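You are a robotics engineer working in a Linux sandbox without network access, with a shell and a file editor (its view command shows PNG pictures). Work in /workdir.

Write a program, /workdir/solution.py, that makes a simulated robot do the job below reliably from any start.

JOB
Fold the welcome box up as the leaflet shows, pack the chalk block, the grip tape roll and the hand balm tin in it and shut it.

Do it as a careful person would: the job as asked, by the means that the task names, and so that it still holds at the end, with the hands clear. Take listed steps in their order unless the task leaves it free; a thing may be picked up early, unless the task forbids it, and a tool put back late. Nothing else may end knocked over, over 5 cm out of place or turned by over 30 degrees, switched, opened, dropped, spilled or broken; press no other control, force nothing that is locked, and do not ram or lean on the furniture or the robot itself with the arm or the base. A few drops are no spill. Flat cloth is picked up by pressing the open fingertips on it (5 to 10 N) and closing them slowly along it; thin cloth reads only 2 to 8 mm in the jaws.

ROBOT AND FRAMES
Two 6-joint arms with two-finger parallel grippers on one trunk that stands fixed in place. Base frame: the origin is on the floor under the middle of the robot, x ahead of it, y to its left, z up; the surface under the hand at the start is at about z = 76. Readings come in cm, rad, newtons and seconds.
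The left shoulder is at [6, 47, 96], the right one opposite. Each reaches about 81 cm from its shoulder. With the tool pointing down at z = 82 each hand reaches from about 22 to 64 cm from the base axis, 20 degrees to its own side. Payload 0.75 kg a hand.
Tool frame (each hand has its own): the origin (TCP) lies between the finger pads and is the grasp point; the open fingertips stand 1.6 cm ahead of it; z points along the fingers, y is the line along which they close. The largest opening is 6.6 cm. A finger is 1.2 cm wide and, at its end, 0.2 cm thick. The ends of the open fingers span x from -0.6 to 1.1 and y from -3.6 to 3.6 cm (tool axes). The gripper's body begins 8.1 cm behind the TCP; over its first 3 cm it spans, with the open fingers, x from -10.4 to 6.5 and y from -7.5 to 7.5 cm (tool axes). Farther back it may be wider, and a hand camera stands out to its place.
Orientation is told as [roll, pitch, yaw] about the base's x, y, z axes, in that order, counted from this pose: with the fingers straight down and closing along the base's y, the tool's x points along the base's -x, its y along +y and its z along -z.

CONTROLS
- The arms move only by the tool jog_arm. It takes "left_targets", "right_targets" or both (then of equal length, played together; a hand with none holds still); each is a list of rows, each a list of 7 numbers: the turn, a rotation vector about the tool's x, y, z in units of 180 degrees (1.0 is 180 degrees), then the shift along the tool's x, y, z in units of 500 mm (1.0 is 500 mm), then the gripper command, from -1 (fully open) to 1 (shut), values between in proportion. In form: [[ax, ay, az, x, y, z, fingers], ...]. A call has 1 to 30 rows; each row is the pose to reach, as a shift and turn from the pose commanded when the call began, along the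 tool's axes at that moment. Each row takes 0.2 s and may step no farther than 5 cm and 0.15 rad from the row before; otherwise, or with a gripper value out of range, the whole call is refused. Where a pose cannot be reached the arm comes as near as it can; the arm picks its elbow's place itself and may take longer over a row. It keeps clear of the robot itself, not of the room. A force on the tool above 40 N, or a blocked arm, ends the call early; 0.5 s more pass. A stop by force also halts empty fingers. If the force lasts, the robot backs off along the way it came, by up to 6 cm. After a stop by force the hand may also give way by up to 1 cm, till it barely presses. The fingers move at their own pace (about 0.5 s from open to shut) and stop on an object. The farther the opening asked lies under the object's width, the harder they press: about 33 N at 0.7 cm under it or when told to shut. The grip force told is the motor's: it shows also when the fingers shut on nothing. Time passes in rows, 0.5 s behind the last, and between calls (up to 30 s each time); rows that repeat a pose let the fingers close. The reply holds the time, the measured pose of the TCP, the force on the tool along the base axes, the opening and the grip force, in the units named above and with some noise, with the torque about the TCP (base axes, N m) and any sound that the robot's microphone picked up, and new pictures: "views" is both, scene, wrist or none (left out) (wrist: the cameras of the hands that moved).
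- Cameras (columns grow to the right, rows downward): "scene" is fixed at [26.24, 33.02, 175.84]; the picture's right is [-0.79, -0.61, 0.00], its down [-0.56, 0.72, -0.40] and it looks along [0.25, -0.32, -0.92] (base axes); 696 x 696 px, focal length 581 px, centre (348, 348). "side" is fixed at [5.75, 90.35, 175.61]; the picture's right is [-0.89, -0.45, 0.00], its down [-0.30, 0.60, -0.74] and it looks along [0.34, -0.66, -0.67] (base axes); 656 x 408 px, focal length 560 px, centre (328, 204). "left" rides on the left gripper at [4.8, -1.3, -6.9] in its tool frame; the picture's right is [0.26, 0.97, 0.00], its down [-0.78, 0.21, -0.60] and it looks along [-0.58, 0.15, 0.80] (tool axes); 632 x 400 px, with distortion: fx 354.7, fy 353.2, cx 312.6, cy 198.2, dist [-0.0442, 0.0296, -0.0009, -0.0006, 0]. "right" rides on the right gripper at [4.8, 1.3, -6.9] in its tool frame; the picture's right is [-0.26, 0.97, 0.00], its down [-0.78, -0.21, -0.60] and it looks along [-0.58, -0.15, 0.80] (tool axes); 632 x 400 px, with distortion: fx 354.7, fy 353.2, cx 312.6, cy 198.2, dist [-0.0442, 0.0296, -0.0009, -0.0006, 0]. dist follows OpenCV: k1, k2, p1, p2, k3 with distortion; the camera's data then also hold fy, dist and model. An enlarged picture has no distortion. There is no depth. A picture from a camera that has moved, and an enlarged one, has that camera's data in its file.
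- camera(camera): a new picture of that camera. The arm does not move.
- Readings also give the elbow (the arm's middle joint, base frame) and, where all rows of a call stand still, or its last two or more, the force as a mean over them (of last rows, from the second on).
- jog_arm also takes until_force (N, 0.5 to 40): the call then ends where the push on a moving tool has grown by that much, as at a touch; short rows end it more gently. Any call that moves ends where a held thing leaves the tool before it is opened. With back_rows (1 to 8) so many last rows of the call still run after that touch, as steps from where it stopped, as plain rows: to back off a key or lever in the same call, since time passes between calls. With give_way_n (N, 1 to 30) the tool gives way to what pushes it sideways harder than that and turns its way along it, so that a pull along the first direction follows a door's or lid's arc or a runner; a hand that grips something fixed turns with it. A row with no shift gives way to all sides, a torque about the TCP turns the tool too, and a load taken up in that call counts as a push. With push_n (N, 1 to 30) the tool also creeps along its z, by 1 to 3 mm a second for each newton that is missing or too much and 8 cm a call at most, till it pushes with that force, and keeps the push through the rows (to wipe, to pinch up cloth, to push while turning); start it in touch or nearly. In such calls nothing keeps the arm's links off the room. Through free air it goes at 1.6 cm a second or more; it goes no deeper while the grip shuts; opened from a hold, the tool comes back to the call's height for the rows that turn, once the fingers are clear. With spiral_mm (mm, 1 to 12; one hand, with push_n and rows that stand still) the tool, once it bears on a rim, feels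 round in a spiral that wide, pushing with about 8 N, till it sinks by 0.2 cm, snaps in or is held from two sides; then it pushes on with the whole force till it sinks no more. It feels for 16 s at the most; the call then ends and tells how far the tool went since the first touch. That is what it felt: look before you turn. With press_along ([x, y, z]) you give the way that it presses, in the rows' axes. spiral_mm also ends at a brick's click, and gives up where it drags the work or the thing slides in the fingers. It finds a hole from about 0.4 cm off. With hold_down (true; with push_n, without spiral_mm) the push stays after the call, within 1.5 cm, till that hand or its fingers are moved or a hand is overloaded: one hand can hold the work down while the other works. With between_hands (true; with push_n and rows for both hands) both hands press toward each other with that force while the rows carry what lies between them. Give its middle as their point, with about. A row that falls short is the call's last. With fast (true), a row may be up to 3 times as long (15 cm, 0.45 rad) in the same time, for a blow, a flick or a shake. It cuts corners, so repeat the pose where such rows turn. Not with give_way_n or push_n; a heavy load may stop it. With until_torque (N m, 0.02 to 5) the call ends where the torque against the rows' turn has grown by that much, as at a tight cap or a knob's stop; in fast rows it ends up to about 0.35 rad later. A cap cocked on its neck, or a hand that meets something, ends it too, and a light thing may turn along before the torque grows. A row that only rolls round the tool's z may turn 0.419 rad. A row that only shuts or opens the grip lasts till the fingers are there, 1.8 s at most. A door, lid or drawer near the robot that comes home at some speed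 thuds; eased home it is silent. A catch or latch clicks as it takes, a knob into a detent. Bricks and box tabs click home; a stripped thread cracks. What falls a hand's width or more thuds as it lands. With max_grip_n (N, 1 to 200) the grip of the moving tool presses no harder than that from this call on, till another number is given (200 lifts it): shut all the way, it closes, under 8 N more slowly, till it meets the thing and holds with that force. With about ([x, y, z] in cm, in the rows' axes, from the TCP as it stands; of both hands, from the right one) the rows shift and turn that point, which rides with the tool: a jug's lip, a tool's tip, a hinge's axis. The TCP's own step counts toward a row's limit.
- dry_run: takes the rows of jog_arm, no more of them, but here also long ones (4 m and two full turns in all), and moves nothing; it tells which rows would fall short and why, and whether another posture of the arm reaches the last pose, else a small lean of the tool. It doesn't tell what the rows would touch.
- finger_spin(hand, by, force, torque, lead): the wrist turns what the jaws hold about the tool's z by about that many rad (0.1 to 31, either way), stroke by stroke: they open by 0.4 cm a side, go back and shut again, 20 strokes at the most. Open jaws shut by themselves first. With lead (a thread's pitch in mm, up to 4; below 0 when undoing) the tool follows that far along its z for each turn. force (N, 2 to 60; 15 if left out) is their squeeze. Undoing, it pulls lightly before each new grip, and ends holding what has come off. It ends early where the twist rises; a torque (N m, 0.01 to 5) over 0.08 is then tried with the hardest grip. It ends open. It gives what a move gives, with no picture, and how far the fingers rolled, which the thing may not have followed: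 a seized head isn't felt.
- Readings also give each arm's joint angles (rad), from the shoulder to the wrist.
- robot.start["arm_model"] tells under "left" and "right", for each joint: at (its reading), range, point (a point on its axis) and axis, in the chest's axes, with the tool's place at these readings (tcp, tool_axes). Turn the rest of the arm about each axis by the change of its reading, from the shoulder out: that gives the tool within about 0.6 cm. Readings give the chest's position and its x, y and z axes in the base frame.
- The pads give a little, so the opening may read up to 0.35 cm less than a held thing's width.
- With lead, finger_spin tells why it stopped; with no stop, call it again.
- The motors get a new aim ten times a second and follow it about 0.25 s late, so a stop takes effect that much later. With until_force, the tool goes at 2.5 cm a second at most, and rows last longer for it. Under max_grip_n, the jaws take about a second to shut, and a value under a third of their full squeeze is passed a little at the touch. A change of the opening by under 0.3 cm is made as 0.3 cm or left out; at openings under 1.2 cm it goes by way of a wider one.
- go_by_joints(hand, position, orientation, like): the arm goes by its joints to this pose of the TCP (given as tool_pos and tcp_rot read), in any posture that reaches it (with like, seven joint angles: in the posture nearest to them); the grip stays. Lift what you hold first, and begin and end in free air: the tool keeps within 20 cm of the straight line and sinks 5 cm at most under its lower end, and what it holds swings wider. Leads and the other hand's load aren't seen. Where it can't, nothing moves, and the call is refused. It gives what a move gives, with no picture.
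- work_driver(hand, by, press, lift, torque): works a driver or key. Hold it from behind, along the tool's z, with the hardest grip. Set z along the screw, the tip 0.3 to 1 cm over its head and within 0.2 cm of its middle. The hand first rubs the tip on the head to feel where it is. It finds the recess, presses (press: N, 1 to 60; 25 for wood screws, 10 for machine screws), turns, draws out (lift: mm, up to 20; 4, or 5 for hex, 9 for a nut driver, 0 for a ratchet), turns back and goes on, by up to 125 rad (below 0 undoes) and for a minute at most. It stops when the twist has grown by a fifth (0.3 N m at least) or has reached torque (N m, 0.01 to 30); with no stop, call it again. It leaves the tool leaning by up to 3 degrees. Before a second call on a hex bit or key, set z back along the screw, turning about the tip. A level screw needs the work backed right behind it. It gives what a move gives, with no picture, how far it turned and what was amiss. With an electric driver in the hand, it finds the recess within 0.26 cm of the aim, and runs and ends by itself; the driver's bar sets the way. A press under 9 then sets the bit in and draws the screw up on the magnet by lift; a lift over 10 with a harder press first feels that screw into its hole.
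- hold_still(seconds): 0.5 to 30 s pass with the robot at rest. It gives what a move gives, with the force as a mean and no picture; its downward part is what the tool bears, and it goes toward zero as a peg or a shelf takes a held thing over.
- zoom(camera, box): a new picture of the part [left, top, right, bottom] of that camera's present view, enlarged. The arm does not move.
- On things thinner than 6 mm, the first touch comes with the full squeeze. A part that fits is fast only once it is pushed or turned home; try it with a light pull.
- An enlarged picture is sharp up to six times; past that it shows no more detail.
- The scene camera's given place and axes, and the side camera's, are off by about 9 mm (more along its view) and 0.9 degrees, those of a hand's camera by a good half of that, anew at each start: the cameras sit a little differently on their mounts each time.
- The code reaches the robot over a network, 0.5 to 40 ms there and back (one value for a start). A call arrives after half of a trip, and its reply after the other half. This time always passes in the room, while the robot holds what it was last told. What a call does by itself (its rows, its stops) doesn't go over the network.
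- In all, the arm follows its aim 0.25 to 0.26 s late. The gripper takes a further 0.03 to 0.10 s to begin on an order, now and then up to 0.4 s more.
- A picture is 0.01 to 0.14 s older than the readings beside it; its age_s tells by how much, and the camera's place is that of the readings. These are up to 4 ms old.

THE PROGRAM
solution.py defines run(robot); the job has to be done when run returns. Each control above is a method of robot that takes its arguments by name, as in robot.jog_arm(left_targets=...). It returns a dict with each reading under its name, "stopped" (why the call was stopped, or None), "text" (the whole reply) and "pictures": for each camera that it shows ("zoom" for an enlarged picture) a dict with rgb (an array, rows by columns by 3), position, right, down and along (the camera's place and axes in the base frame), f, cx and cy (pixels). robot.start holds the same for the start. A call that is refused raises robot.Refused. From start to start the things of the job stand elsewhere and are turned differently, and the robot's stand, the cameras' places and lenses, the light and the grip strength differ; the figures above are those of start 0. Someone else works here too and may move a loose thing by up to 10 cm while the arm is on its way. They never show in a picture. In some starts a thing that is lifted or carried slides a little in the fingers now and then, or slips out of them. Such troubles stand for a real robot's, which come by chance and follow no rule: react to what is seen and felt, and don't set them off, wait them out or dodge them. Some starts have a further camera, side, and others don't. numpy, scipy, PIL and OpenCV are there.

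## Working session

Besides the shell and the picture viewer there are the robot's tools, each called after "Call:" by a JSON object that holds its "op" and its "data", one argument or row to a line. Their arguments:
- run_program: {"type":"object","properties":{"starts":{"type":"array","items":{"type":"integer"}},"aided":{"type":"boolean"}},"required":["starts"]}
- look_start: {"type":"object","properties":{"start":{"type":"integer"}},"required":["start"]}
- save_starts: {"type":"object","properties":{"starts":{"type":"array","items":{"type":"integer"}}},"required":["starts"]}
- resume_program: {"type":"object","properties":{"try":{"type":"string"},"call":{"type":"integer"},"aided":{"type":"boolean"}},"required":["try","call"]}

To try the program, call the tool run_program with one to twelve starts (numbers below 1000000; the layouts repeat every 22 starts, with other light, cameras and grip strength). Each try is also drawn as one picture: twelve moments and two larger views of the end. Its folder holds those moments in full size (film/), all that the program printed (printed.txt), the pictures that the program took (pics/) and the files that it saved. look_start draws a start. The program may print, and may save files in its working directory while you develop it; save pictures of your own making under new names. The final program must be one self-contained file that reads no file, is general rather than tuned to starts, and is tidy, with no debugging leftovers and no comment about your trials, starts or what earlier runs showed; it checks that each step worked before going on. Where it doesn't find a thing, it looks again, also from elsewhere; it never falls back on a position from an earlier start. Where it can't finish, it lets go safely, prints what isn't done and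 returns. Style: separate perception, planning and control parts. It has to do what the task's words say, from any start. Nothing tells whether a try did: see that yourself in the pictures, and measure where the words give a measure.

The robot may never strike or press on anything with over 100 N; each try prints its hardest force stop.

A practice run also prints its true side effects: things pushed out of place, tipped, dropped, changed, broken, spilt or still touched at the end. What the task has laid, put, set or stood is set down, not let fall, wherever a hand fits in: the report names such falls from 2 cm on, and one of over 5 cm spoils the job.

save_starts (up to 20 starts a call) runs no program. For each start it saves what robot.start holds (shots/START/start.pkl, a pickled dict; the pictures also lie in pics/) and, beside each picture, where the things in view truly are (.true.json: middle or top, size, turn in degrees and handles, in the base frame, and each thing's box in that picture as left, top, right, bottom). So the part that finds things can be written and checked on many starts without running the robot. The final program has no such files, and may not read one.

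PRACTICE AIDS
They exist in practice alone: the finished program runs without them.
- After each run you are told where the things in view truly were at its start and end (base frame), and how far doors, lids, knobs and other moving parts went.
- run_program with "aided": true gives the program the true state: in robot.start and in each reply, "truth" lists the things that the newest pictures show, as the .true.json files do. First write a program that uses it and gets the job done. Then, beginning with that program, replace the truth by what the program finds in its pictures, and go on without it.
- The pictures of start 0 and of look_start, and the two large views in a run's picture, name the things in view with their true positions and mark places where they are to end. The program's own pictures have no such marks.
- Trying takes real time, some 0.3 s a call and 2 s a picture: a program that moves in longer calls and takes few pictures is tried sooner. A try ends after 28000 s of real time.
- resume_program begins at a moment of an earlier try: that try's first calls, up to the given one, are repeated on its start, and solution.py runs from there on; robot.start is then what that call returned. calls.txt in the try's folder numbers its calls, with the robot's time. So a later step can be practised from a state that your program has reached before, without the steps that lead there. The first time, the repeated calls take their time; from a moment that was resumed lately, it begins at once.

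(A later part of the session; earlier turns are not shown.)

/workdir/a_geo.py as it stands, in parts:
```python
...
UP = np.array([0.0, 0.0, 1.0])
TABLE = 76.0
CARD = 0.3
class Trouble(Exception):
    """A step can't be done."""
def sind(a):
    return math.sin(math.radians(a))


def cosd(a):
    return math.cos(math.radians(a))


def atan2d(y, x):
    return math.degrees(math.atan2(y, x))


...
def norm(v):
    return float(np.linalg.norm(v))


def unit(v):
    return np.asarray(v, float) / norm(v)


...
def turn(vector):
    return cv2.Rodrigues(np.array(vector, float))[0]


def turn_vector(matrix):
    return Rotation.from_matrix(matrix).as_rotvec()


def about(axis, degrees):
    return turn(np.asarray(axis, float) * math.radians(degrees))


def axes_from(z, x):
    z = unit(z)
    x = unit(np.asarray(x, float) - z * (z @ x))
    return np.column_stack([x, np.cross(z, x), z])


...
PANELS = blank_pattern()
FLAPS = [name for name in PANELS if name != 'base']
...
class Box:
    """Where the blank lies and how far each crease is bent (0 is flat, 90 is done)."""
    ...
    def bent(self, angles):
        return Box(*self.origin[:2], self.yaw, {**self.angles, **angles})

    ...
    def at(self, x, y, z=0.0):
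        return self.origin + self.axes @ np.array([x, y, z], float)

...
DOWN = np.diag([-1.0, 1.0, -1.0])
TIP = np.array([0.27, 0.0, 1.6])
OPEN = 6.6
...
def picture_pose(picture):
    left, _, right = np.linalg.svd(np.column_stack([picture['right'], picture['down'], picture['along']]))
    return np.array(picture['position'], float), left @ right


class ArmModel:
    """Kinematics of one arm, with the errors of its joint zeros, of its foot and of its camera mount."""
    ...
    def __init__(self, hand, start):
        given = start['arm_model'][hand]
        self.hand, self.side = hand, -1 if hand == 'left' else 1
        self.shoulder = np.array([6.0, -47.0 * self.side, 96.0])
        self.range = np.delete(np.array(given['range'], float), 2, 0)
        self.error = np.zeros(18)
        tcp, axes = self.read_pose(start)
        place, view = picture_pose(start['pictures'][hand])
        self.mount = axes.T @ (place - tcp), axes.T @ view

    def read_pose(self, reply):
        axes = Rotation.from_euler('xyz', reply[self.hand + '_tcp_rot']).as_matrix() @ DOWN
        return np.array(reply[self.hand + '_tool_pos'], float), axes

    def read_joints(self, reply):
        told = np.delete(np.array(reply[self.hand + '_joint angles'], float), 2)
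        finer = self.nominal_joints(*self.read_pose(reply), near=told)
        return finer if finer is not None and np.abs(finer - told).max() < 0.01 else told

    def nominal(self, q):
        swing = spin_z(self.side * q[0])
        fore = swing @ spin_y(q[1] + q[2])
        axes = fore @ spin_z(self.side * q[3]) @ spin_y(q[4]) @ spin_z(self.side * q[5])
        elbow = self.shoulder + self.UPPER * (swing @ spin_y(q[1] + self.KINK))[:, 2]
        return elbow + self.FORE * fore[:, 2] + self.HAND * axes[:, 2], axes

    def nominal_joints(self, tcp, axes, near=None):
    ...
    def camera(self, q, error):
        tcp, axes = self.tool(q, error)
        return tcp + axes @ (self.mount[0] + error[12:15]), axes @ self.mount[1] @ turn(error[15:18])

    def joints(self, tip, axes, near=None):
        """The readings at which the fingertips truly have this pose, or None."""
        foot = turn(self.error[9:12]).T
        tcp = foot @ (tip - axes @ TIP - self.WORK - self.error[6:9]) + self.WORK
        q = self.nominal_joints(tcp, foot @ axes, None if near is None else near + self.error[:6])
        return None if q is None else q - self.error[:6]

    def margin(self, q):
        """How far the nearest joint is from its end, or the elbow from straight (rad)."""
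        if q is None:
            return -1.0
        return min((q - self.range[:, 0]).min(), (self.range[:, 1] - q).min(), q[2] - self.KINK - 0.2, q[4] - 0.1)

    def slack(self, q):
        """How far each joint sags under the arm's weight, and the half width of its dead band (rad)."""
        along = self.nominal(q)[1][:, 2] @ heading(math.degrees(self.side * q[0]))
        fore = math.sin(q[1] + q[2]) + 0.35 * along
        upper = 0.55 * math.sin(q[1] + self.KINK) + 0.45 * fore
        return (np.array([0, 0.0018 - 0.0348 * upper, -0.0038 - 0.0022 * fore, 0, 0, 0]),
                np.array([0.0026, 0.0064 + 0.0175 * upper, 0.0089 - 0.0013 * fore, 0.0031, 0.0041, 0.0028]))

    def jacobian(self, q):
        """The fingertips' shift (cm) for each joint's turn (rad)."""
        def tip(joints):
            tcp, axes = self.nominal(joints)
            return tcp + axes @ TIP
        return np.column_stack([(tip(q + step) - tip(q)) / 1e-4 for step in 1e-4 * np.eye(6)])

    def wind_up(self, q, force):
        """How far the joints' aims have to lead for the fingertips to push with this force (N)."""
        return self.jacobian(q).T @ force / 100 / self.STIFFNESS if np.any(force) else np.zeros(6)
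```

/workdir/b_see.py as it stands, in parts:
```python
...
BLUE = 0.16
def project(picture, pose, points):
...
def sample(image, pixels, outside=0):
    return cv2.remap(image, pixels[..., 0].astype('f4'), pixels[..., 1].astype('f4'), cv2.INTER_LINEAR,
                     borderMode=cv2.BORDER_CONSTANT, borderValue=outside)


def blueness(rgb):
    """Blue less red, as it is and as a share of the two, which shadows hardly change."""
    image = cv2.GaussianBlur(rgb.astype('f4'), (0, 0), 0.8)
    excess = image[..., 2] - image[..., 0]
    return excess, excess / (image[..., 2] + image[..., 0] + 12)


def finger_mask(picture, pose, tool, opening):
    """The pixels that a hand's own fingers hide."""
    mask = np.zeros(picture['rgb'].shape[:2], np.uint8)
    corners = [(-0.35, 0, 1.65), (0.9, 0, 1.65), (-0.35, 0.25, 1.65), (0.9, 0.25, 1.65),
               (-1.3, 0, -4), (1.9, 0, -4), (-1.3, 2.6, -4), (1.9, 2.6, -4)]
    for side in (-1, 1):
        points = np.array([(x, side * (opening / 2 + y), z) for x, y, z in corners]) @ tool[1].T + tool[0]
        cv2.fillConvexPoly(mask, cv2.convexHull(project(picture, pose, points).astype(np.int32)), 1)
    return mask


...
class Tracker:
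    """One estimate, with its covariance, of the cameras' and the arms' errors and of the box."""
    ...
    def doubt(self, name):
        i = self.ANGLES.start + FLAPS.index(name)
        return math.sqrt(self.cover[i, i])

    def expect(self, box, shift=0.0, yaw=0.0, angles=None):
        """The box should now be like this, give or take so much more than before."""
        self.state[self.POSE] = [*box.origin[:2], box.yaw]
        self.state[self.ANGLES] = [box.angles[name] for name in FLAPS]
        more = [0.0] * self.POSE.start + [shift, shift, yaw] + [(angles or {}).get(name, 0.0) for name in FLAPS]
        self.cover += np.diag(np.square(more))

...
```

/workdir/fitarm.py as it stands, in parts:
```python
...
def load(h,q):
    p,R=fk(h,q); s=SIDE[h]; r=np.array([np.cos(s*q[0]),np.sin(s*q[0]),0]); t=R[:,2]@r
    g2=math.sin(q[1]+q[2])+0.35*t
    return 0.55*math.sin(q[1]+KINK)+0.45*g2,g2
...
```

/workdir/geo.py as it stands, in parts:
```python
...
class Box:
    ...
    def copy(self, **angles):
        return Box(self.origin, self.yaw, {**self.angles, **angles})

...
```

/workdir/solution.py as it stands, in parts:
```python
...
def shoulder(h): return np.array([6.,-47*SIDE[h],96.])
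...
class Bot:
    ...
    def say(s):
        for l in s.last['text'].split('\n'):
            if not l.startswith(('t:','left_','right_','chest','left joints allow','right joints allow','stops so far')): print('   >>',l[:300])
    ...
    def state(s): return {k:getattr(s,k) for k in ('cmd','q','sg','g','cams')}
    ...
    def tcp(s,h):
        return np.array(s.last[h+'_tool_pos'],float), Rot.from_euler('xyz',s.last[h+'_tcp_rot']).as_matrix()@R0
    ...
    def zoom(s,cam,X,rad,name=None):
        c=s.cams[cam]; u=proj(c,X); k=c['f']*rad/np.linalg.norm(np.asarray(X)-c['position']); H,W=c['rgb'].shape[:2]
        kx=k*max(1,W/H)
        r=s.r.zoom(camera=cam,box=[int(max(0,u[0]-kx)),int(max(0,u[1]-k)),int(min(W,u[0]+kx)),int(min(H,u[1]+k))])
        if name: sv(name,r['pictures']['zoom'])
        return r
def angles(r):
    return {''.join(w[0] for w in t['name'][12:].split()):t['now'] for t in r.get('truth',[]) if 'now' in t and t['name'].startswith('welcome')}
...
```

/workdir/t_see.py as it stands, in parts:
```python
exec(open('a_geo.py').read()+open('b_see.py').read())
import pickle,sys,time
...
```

View /workdir/v/m.png

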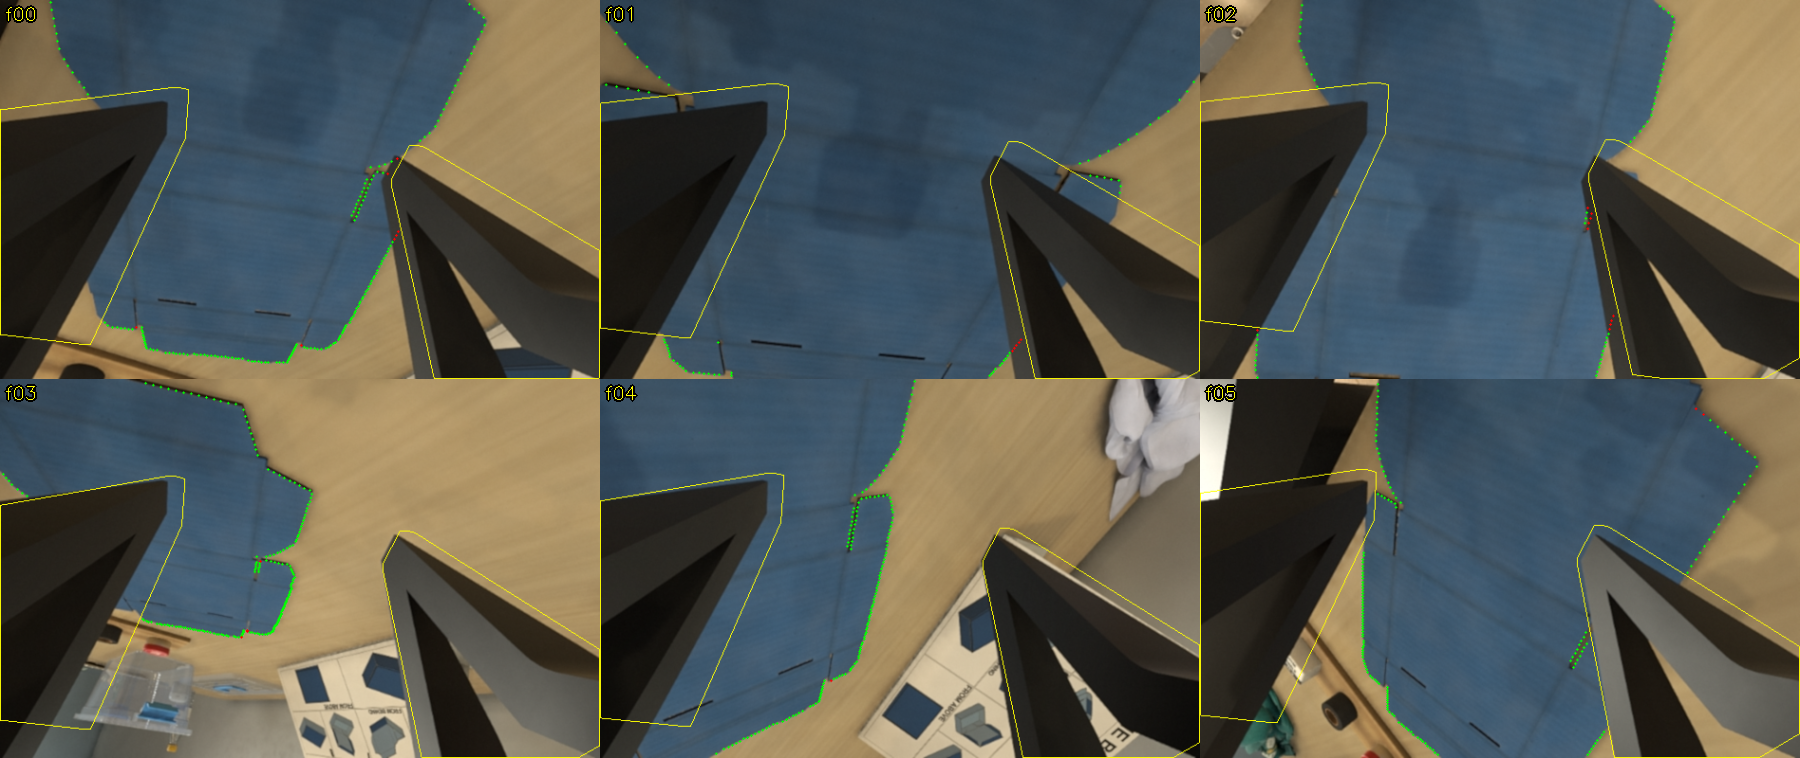

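```bash
cd /workdir && python3 - <<'EOF'
s=open('b_see.py').read()
s=s.replace("(-1.3, 0, -4), (1.9, 0, -4), (-1.3, 2.6, -4), (1.9, 2.6, -4)]","(-1.6, 0, -5.8), (2.2, 0, -5.8), (-1.6, 3.2, -5.8), (2.2, 3.2, -5.8)]")
s+='''
class TableMap:
    """A picture from a fixed camera, laid onto the table top as a grid."""

    CELL, CORNER, SHAPE = 0.5, np.array([10.0, -45.0]), (170, 250)

    def __init__(self, picture, pose, height=TABLE):
        rows, columns = np.indices(self.SHAPE)
        self.places = np.stack([rows, columns], -1) * self.CELL + self.CORNER
        pixels = project(picture, pose, np.dstack([self.places, np.full(self.SHAPE, height)]))
        self.rgb = sample(picture['rgb'], pixels).astype('f4')
        self.blue = sample(blueness(picture['rgb'])[1], pixels)

    def cells(self, points):
        return (np.asarray(points)[..., :2] - self.CORNER) / self.CELL


def find_blank(table):
    """The flat blank that best explains the blue on the table, and the share of it that shows."""
    blue = table.blue > BLUE
    evidence = blue.astype('f4') - (table.blue < -0.06)
    best = -np.inf, None, 0.0
    for yaw in range(-180, 180, 3):
        shape = np.zeros((131, 131), np.uint8)
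        for _, _, _, outline in PANELS.values():
            corners = np.array(outline) @ about(UP, yaw)[:2, :2].T / table.CELL + 65
            cv2.fillPoly(shape, [np.round(corners[:, ::-1] * 16).astype(np.int32)], 1, shift=4)
        rim = cv2.dilate(shape, np.ones((7, 7), np.uint8)) - shape
        score = cv2.filter2D(evidence, -1, shape.astype('f4') - rim, borderType=cv2.BORDER_CONSTANT)
        cell = np.unravel_index(score.argmax(), score.shape)
        if score[cell] > best[0]:
            best = score[cell], Box(*table.places[cell], yaw), score[cell] / (shape.sum() + rim.sum())
    return best[1:]

'''
open('b_see.py','w').write(s)
EOF
cat > c_plan.py <<'EOF'

# ----------------------------------------------------------------------------------------------
# Planning
# ----------------------------------------------------------------------------------------------

class Step:
    """A pose of the fingertips, with the opening asked for and the force that they are to push with."""

    def __init__(self, tip, axes, opening=None, force=(0.0, 0.0, 0.0)):
        self.tip, self.axes, self.opening, self.force = np.array(tip, float), axes, opening, np.array(force, float)

    def shifted(self, shift, opening=None):
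        return Step(self.tip + shift, self.axes, self.opening if opening is None else opening)

    def turned(self, pivot, axis, degrees):
        rotation = about(axis, degrees)
        return Step(pivot + rotation @ (self.tip - pivot), rotation @ self.axes, self.opening, self.force)

    def using(self, opening=None, force=None):
        return Step(self.tip, self.axes, self.opening if opening is None else opening,
                    self.force if force is None else force)


def ease(model, steps):
    """How far the arm stays from its limits (rad) along the steps; below 0 where it can't follow them."""
    least, q = np.inf, None
    for step in steps:
        q = model.joints(step.tip, step.axes, q)
        least = min(least, model.margin(q))
        if least < 0:
            break
    return least


def easiest(model, plans):
    """Of several lists of steps, the one that the arm follows with most to spare."""
    def merit(steps):
        spare = ease(model, steps)
        if spare < 0:
            return spare - 10
        return min(spare, 0.35) - 0.05 * max(abs(model.joints(s.tip, s.axes)[5]) for s in steps)
    best = max(plans, key=merit)
    if ease(model, best) < 0:
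        raise Trouble('the %s arm cannot reach' % model.hand)
    return best


def view_from(model, target, twist, distance, lean=0.0, roll=0.0, lowest=TABLE + 9):
    """A pose from which the hand's camera sees the target past its fingers; twist 0 looks away from the shoulder."""
    outward = unit((target - model.shoulder) * [1, 1, 0])
    axes = about(UP, atan2d(outward[1], outward[0]) + twist) @ about([1, 0, 0], roll) @ about([0, 1, 0], lean) @ DOWN
    sight = axes @ model.mount[1] @ unit([0.0, -0.15, 1.0])
    tip = target - distance * sight + axes @ (TIP - model.mount[0])
    tip = np.maximum(tip, [30, -np.inf, lowest])
    for _ in range(40):
        if ease(model, [Step(tip, axes)]) > 0.1:
            return Step(tip, axes, OPEN)
        tip = tip - unit((tip - model.shoulder) * [1, 1, 0])
    return None


class Jaws:
    """Poses of jaws that close across a crease, in the plane that the flap swings in."""

    def __init__(self, box, name, facing, along=0.0):
        pivot, self.axis, self.out = box.crease(name)
        self.pivot, self.rise, self.facing = pivot + along * self.axis, np.cross(self.axis, self.out), facing

    def towards(self, angle):
        """The way that the flap points when it is bent by this angle."""
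        return self.out * cosd(angle) + self.rise * sind(angle)

    def axes(self, angle):
        return axes_from(-self.towards(angle), self.facing * self.axis)

    def middle(self, out, up, angle, opening, force=(0, 0, 0)):
        """The jaws, parallel to a flap at this angle, with the middle between the tips here."""
        return Step(self.pivot + out * self.out + up * self.rise, self.axes(angle), opening, force)

    def inner(self, out, up, angle, gap, opening=None, force=(0, 0, 0)):
        """The same with the inner fingertip here and the outer one a gap away."""
        step = self.middle(out, up, angle, gap if opening is None else opening, force)
        step.tip += gap / 2 * self.towards(angle - 90)
        return step

    def along_flap(self, angle, reach, opening, force=(0, 0, 0)):
        """The jaws round a flap at this angle, their tips this far from the crease."""
        return self.middle(reach * cosd(angle), reach * sind(angle), angle, opening, force)


LEVEL = 90 - atan2d(CARD, OPEN)


def pinch_setting(jaws, width, press):
    """The outer tip nudges the edge of a flat flap, the inner one presses on the card behind the crease."""
    inner, low = width - OPEN - 0.2, CARD / 2
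    return [jaws.inner(inner + 0.7, low + 1.5, LEVEL - 1.5, OPEN),
            jaws.inner(inner + 0.6, low + 0.2, LEVEL - 1.5, OPEN),
            jaws.inner(inner, low + 0.17, LEVEL - 1.5, OPEN),
            jaws.inner(inner, low, LEVEL + 0.3, OPEN, force=-UP * press / 2),
            jaws.inner(inner, low, LEVEL + 0.6, OPEN, force=-UP * press),
            jaws.inner(inner + 0.2, low, LEVEL + 1.0, OPEN - 0.2, OPEN - 0.7, force=-UP * press)]


def pinch_roll(jaws, width, gap, top, press):
    """The hand rolls over its inner tip and the outer one, squeezing the edge, carries the flap up."""
    steps, behind = [], gap - width
    for angle in np.arange(0, top + 1, 3.0):
        edge = np.array([behind + width * cosd(angle), width * sind(angle)])
        roll = atan2d(edge[1], edge[0])
        steps.append(jaws.inner(-0.2 - behind, CARD / 2 + 0.2 * sind(roll), LEVEL + 1.2 + roll, norm(edge),
                                norm(edge) - 0.65 - 0.006 * angle, -UP * press))
    return steps


def scoop(jaws, width, angle):
    """The jaws shut on a flap that stands part way up, and rise with its edge until it is upright between them."""
    edge = width * cosd(angle)
    gap = min(edge + 1.6, OPEN)
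    steps = [jaws.inner(edge + 0.8 - gap, width * sind(angle) + 1.5, 90, gap), jaws.inner(edge + 0.8 - gap, 0.45, 90, gap)]
    for now in np.linspace(angle, 90, 9):
        gap = width * cosd(now) + CARD
        steps.append(jaws.inner(-CARD / 2, 0.45 + 0.85 * width * (sind(now) - sind(angle)), 90, gap, max(gap - 0.2, 0)))
    return steps

EOF
cat > d_hand.py <<'EOF'

# ----------------------------------------------------------------------------------------------
# Control: moving one arm
# ----------------------------------------------------------------------------------------------

class Hand:
    """Moves the fingertips along steps, leading each joint by its sag, its dead band and its load."""

    def __init__(self, robot, name):
        self.robot, self.name, self.reply = robot, name, robot.start
        self.model = ArmModel(name, robot.start)
        self.q = self.model.read_joints(self.reply)
        self.aim, self.band, self.force, self.opening = None, np.zeros(6), np.zeros(3), OPEN

    @property
    def gap(self):
        return self.reply[self.name + '_grip_width']

    @property
    def squeeze(self):
        return self.reply[self.name + '_gripper_force']

    @property
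    def meant(self):
        return Step(*self.model.tip(self.q), self.opening, self.force)

    @property
    def actual(self):
        return Step(*self.model.tip(self.model.read_joints(self.reply)), self.opening)

    @property
    def lag(self):
        return self.actual.tip - self.meant.tip

    def adopt(self, aim):
        """The robot now aims at this pose, and is where its readings say."""
        self.aim, self.q, self.force = aim, self.model.read_joints(self.reply), np.zeros(3)
        sag, band = self.model.slack(self.q)
        aimed = self.model.nominal_joints(*aim, near=self.q)
        self.band = np.zeros(6) if aimed is None else np.clip((aimed - self.q - sag) / band, -1, 1)

    def place_by_joints(self, tcp, axes):
        """Goes to a pose as the readings tell it, which also settles where the robot aims."""
        orientation = Rotation.from_matrix(axes @ DOWN).as_euler('xyz')
        self.reply = self.robot.go_by_joints(hand=self.name, position=tcp.tolist(), orientation=orientation.tolist())
        self.adopt((tcp, axes))

    def rows(self, steps, pace):
        """For each row: the pose to aim at, the opening, and the joints, dead bands and force that go with it."""
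        model, rows = self.model, []
        last, q, band, force = self.meant, self.q, self.band, self.force
        for step in steps:
            twist = turn_vector(last.axes.T @ step.axes)
            count = math.ceil(max(norm(step.tip - last.tip) / pace, norm(twist) / min(0.11, 0.02 + pace / 10),
                                  norm(step.force - last.force) / 6, 1e-3))
            opening = last.opening if step.opening is None else step.opening
            for share in np.arange(1, count + 1) / count:
                new = model.joints(last.tip + share * (step.tip - last.tip), last.axes @ turn(share * twist), q)
                if new is None:
                    raise Trouble('the %s arm cannot reach' % self.name)
                push = last.force + share * (step.force - last.force)
                sag, width = model.slack(new)
                lead = model.wind_up(new, push)
                swung = np.clip(band + (new - q + 0.1 * (lead - model.wind_up(new, force))) / 4e-4, -1, 1)
                if np.abs((swung - band) * width).max() > 0.012:
                    aim = q + model.slack(q)[0] + width * swung + model.wind_up(q, force)
                    rows.append((model.nominal(aim), rows[-1][1] if rows else self.opening, q, swung, force))
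                q, band, force = new, swung, push
                rows.append((model.nominal(q + sag + width * band + lead), opening, q, band, force))
            last = step.using(opening)
        return rows

    def follow(self, steps, pace=1.0, wait=0, **options):
        """Plays the steps, about so many cm a row, then waits so many rows; tells whether nothing stopped them."""
        rows = self.rows(steps, pace)
        rows += rows[-1:] * wait
        views = options.pop('views', 'none')
        for first in range(0, len(rows), 30):
            batch, (tcp, axes) = rows[first:first + 30], self.aim
            targets = [[*(turn_vector(axes.T @ to_axes) / np.pi).tolist(), *((to - tcp) @ axes / 50).tolist(),
                        float(np.clip(1 - 2 * opening / OPEN, -1, 1))] for (to, to_axes), opening, *_ in batch]
            self.reply = self.robot.jog_arm(**{self.name + '_targets': targets}, **options,
                                            views=views if first + 30 >= len(rows) else 'none')
            self.aim, self.opening, self.q, self.band, self.force = batch[-1]
            if self.reply['stopped']:
                self.opening = self.opening if self.squeeze > 10 else self.gap
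                self.adopt(self.model.read_pose(self.reply))
                return False
        return True

    def grip(self, opening, wait=3, **options):
        return self.follow([self.meant.using(opening)], wait=wait, **options)

    def way_to(self, goal, height):
        """Steps up to a height, across with the wrist turning the way that its joints allow, and down to the goal."""
        start = self.meant.using(force=np.zeros(3))
        end = self.model.joints(goal.tip, goal.axes)
        if end is None:
            raise Trouble('the %s arm cannot reach' % self.name)
        first, last = start.tip + UP * max(height - start.tip[2], 0), goal.tip + UP * max(height - goal.tip[2], 0)
        steps = [Step(first, start.axes)]
        count = math.ceil(max(np.abs(end - self.q).max() / 0.3, norm(last - first) / 10, 1))
        for share in np.arange(1, count + 1) / count:
            tip, axes = self.model.tip(self.q + share * (end - self.q))
            tip[2] = first[2] + share * (last[2] - first[2])
            steps.append(Step(tip, axes, goal.opening))
        for step in steps:
            for _ in range(20):
                if ease(self.model, [step]) < 0:
                    step.tip -= 0.5 * unit((step.tip - self.model.shoulder) * [1, 1, 0])
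        return steps + [goal]

    def travel(self, goal, height=TABLE + 9, **options):
        return self.follow(self.way_to(goal, height), pace=3.5, **options)

EOF
cat > e_job.py <<'EOF'

# ----------------------------------------------------------------------------------------------
# Control: the job
# ----------------------------------------------------------------------------------------------

class Job:
    def __init__(self, robot):
        self.robot = robot
        self.left, self.right = Hand(robot, 'left'), Hand(robot, 'right')
        self.tracker = None

    @property
    def box(self):
        return self.tracker.box

    def park(self):
        for hand, place in ((self.left, (30, 62, 104)), (self.right, (30, -55, 106))):
            hand.place_by_joints(np.array(place, float), about(UP, 25 * -hand.model.side) @ DOWN)

    def look(self, hand, pose=None, height=TABLE + 9):
        """Takes a picture with a hand's camera, from a pose if one is given; tells whether the box was made out."""
        if pose is None:
            hand.reply = self.robot.camera(camera=hand.name)
        else:
            hand.travel(pose, height, wait=1, views='wrist')
        picture = hand.reply['pictures'].get(hand.name)
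        return picture is not None and self.tracker.observe(hand.name, picture, hand.reply)

    def survey(self):
        self.park()
        picture = self.robot.camera(camera='scene')['pictures']['scene']
        box, share = find_blank(TableMap(picture, picture_pose(picture)))
        self.tracker = Tracker({'left': self.left.model, 'right': self.right.model}, box)
        self.tracker.observe('scene', picture)

    def calibrate(self):
        target = self.box.at(0, 3)
        for twist, lean, roll in ((0, 10, 0), (-90, 5, 30), (-90, 5, -30), (0, -15, 0), (90, 5, -30), (90, 5, 30), (0, 30, 0)):
            pose = view_from(self.left.model, target, twist, 24, lean, roll)
            if pose:
                self.look(self.left, pose, TABLE + 12)

    def facing(self, name, plan, along=0.0):
        """The jaws for a flap, turned whichever way round suits the plan."""
        choices = [Jaws(self.box, name, facing, along) for facing in (1, -1)]
        plans = [plan(jaws) for jaws in choices]
        return choices[plans.index(easiest(self.left.model, plans))].facing

    def pinch_up(self, name, width, top, facing, press=13.0, along=0.0):
        hand = self.left
        self.look(hand, Jaws(self.box, name, facing, along).middle(width - 3, 7, 90, OPEN))
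        jaws = Jaws(self.box, name, facing, along)
        steps = pinch_setting(jaws, width, press)
        hand.follow(steps[:1], pace=2)
        hand.follow(steps[1:], pace=0.4, wait=2)
        steps = pinch_roll(jaws, width, hand.gap - 0.1, top, press)
        hand.follow(steps)
        last = steps[-1]
        hand.follow([last.using(force=np.zeros(3)), last.shifted(UP * 1.0), last.shifted(UP * 3.5)])
        self.tracker.expect(self.box.bent({name: top - 30}), 0.5, 2, {name: 12})
        return self.look(hand, jaws.middle(1.0, 8, 90, OPEN))

    def stand_up(self, name, width, facing):
        hand = self.left
        jaws = Jaws(self.box, name, facing)
        steps = scoop(jaws, width, self.box.angles[name])
        hand.follow(steps[:2], pace=1.5)
        hand.follow(steps[2:], pace=0.4)
        hand.follow([hand.meant.using(1.0)] * 2 + [jaws.along_flap(90, 0.8, 1.0), jaws.along_flap(90, 0.8, 0.0)], pace=0.5, wait=3)

    def crease(self, name, facing, top, rest):
        hand = self.left
        jaws = Jaws(self.box, name, facing)
        hand.follow([jaws.along_flap(a, 0.8, 0.0) for a in np.linspace(90, top, 6)], wait=2)
        self.note('top')
        hand.follow([jaws.along_flap(a, 0.8, 0.0) for a in np.linspace(top, rest, 6)])

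    def let_go(self, name, facing, rest):
        hand = self.left
        jaws = Jaws(self.box, name, facing)
        hand.follow([hand.meant.using(3.0)] * 3 + [jaws.along_flap(rest, 6, 3.0)])
        self.tracker.expect(self.box.bent({name: rest}), 0.5, 2, {name: 10})
        return self.look(hand, jaws.middle(-1.0, 9, 90, OPEN))

    def note(self, what):
        pass

EOF
cat > dev.py <<'EOF'

# ---------------- development harness ----------------
import pickle, base64, zlib
np.set_printoptions(precision=2, suppress=True, linewidth=200)
TRUE = {'left side': 'left side', 'right side': 'right side', 'front wall': 'front', 'wall top': 'top', 'inner wall': 'inner',
        'back wall': 'back', 'lid': 'lid', 'lid flap': 'flap', 'left lid wing': 'left wing', 'right lid wing': 'right wing'}
SHORT = {n: (''.join(w[0] for w in n.split()) if ' ' in n else n) for n in FLAPS}
class Spy:
    def __init__(s, robot, n=0):
        s.r, s.start, s.Refused, s.n, s.last, s.log = robot, robot.start, robot.Refused, n, robot.start, []
    def __getattr__(s, k):
        f = getattr(s.r, k)
        def call(**kw):
            r = s.last = f(**kw); s.n += 1
            for l in r['text'].split('\n'):
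                if not l.startswith(('t:', 'left_', 'right_', 'chest', 'left joints allow', 'right joints allow', 'stops so far')) and l.strip() and k not in ('camera', 'zoom'): print('  >>', s.n, l[:220])
            return r
        return call
def true_angles(r):
    return {TRUE.get(t['name'][12:], t['name'][12:]): t['now'] for t in r.get('truth', []) if 'now' in t and t['name'].startswith('welcome')}
def fmt(a): return ' '.join('%s=%.0f' % (SHORT[k], v) for k, v in a.items() if abs(v) > 1.5)
_observe = Tracker.observe
def observe(self, camera, picture, reply=None):
    ok = _observe(self, camera, picture, reply); im = picture['rgb'][:, :, ::-1].copy(); r = SPY.last
    if self.drawing:
        for u, s, m in zip(*self.drawing[:3]):
            if s: cv2.circle(im, (int(u[0] + .5), int(u[1] + .5)), 1, (0, 255, 0) if m else (0, 0, 255), -1)
    cv2.imwrite('k%03d.jpg' % SPY.n, im)
    tb = [t for t in r.get('truth', []) if t['name'] == 'welcome box']
    print('%d t%.0f see %s %s %s' % (SPY.n, r['t'], camera, 'ok' if ok else 'FAIL', np.sum(list(self.support.values()), 0)), self.state[self.POSE].round(1),
          ' '.join('%s=%.0f%s' % (SHORT[k], v, '?' if self.doubt(k) > 3 else '') for k, v in self.box.angles.items() if abs(v) > 1.5),
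          *(['| true', tb[0]['centre'][:2], tb[0]['yaw'], 'tilt%s' % tb[0]['tilt'] if tb[0]['tilt'] else ''] if tb else []), fmt(true_angles(r)))
    return ok
Tracker.observe = observe
_follow = Hand.follow
VERBOSE = [True]
def follow(self, steps, pace=1.0, wait=0, **o):
    ok = _follow(self, steps, pace, wait, **o); r = self.reply
    SPY.log.append((self.name, self.q, self.band, self.force, self.aim, self.model.read_joints(r), r[self.name + '_wrist_force'], r[self.name + '_moment']))
    if VERBOSE[0] and pace < 3: print('   %d %s lag' % (SPY.n, self.name[0]), self.lag, 'F', r[self.name + '_wrist_force'], 'w', self.gap, 'gf', self.squeeze)
    return ok
Hand.follow = follow
def note(self, what, cam='left'):
    r = SPY.camera(camera=cam); cv2.imwrite('k%03d.jpg' % SPY.n, r['pictures'][cam]['rgb'][:, :, ::-1].copy())
    tb = [t for t in r.get('truth', []) if t['name'] == 'welcome box']
    print('%d note %s' % (SPY.n, what), *([tb[0]['centre'], tb[0]['yaw'], tb[0]['tilt']] if tb else []), fmt(true_angles(r)))
Job.note = note
def overview(job, what='', rad=20):
    c = SPY.start['pictures']['scene'] if 'scene' in SPY.start.get('pictures', {}) else job.scene0
    X = job.box.at(0, 2, 3); u = project(c, picture_pose(c), X); k = c['f'] * rad / norm(X - c['position'])
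    r = SPY.zoom(camera='scene', box=[int(max(0, u[0] - k)), int(max(0, u[1] - k)), int(min(696, u[0] + k)), int(min(696, u[1] + k))])
    cv2.imwrite('k%03d.jpg' % SPY.n, r['pictures']['zoom']['rgb'][:, :, ::-1].copy())
    print('%d over %s' % (SPY.n, what), fmt(true_angles(r)))
def save(job, tag):
    keep = [(o, o.robot) for o in (job, job.left, job.right)]
    for o, _ in keep: o.robot = None
    reps = job.left.reply, job.right.reply
    for h in (job.left, job.right): h.reply = {k: v for k, v in h.reply.items() if k not in ('pictures', 'truth')}
    job.tracker.drawing = None
    def plain(o): return {k: v for k, v in o.__dict__.items() if k not in ('model', 'models', 'left', 'right', 'tracker', 'robot')}
    pickle.dump([plain(o) for o in (job, job.left, job.right, job.left.model, job.right.model, job.tracker)], open('s%03d.pkl' % SPY.n, 'wb'))
    for o, r in keep: o.robot = r
    job.left.reply, job.right.reply = reps
    print('== SAVED', SPY.n, tag)
def begin(robot):
    global SPY
    SPY = Spy(robot, globals().get('RESUME_AT', 0))
    if 'RESUME' not in globals():
        job = Job(SPY); job.scene0 = {k: v for k, v in robot.start['pictures']['scene'].items() if k != 'rgb'}; return job
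    objs = [c.__new__(c) for c in (Job, Hand, Hand, ArmModel, ArmModel, Tracker)]
    for o, d in zip(objs, pickle.loads(zlib.decompress(base64.b64decode(RESUME)))): o.__dict__.update(d)
    job, l, r, lm, rm, tr = objs
    job.left, job.right, job.tracker, l.model, r.model, tr.models = l, r, tr, lm, rm, {'left': lm, 'right': rm}
    job.robot = l.robot = r.robot = SPY
    return job
def run(robot):
    job = begin(robot)
    try: trial(job)
    finally: pickle.dump(SPY.log, open('log.pkl', 'wb'))
EOF
cat > mk.py <<'EOF'
# python3 mk.py [runs/NNN_startS call]  -> dev solution.py (with resume state); python3 mk.py final -> tidy solution.py
import sys,base64,zlib
src=''.join(open(f).read() for f in ('a_geo.py','b_see.py','c_plan.py','d_hand.py','e_job.py'))
if sys.argv[1:]!=['final']:
    src+=open('dev.py').read()+open('e.py').read()
    if len(sys.argv)>2: src+='\nRESUME_AT=%d\nRESUME=%r\n'%(int(sys.argv[2]),base64.b64encode(zlib.compress(open('%s/s%03d.pkl'%(sys.argv[1],int(sys.argv[2])),'rb').read())))
else: src=src.rstrip('\n')+'\n'
open('solution.py','w').write(src); compile(src,'solution.py','exec')
EOF
cat > e.py <<'EOF'
def trial(job):
    job.survey(); job.calibrate(); save(job,'calibrated'); print(np.degrees(job.left.model.error[:6]),job.left.model.error[12:15])
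    n='left side'; f=job.facing(n,lambda j:pinch_roll(j,4.31,6.2,57,13))
    job.pinch_up(n,4.31,57,f); save(job,'pinched')
    job.stand_up(n,4.31,f); job.note('stood'); save(job,'stood')
    job.crease(n,f,105,80); job.let_go(n,f,80)
    for top in (120,130):
        a=job.box.angles[n]; j=Jaws(job.box,n,f)
        job.left.follow([j.along_flap(a,6,3),j.along_flap(a,0.8,3),j.along_flap(a,0.8,0)],wait=3)
        job.crease(n,f,top,top-30); job.let_go(n,f,top-30)
    overview(job); save(job,'done')
EOF
python3 mk.py && python3 - <<'EOF'
import pickle,time
exec(open('solution.py').read())
for n in range(22):
    s=pickle.load(open(f'shots/{n}/start.pkl','rb')); p=s['pictures']['scene']; t=time.time(); b,sh=find_blank(TableMap(p,picture_pose(p)))
    import json; T=[x for x in json.load(open(f'shots/{n}/pics/000_scene.true.json'))['things'] if x['name']=='welcome box']
    print(n,b.origin[:2],b.yaw,round(sh,2),T and (T[0]['centre'],T[0]['yaw']),round(time.time()-t,2),end=' | ')
m=ArmModel('left',s); q=m.joints(np.array([38.4,19.4,76.5]),about(UP,-144)@DOWN); print(m.jacobian(q)@m.wind_up(q,-UP*10), m.jacobian(q)*m.slack(q)[1])
EOF
```

```text
0 [44.  11.5] -54.0 0.87 ([43.4, 12.1, 76.1], -54.0) 0.41 | 1 [50. 20.] -27.0 0.89 ([50.7, 19.2, 76.1], -27.0) 0.4 | 2 [49.  21.5] 0.0 0.9 ([50.2, 23.1, 76.1], 0.0) 0.41 | 3 [43.5 36. ] -129.0 0.81 ([44.9, 35.8, 76.1], -129.0) 0.39 | 4 [50. 20.] -18.0 0.94 ([50.2, 19.1, 76.1], -17.0) 0.39 | 5 [41. 15.] -90.0 0.72 ([41.8, 18.2, 76.1], -91.0) 0.38 | 6 [42.5 15.5] -57.0 0.72 ([41.4, 14.4, 76.1], -57.0) 0.38 | 7 [43. 16.] -87.0 0.77 ([42.4, 16.7, 76.1], -89.0) 0.36 | 8 [43.5 22.5] -78.0 0.89 ([44.1, 22.2, 76.1], -78.0) 0.35 | 9 [57.5 29. ] -21.0 0.83 ([56.7, 30.2, 76.1], -22.0) 0.39 | 10 [47.5 17. ] -27.0 0.85 ([47.2, 18.2, 76.1], -27.0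) 0.39 | 11 [45.  15.5] 33.0 0.92 ([44.6, 14.9, 76.1], 33.0) 0.35 | 12 [50.5 24.5] -36.0 0.79 ([48.8, 24.9, 76.1], -34.0) 0.35 | 13 [50.5 19. ] -3.0 0.79 ([49.8, 17.1, 76.1], -2.0) 0.39 | 14 [41.5 10. ] 15.0 0.95 ([43.1, 10.0, 76.1], 15.0) 0.48 | 15 [50.5 22. ] -18.0 0.68 ([48.0, 20.6, 76.1], -19.0) 0.43 | 16 [41.5 15. ] -9.0 0.67 ([43.0, 14.1, 76.1], -8.0) 0.45 | 17 [44.5 14.5] -33.0 0.74 ([43.9, 15.6, 76.1], -34.0) 0.44 | 18 [45.5 17. ] -51.0 0.87 ([44.4, 18.2, 76.1], -51.0) 0.41 | 19 [40. 23.] 33.0 0.52 ([41.3, 20.6, 76.1], 33.0) 0.38 | 20 [54. 20.] 30.0 0.89 ([51.0, 20.0, 76.1], 30.0) 0.37 | 21 [43.5 25. ] -90.0 0.86 ([43.2, 25.0, 76.1], -89.0) 0.4 | [-0.72  0.62 -1.55] [[-0.07 -0.28 -0.25 -0.03 -0.07 -0.  ]
 [-0.08  0.24  0.22 -0.04  0.06  0.  ]
 [ 0.   -0.79 -0.17 -0.   -0.    0.  ]]
```

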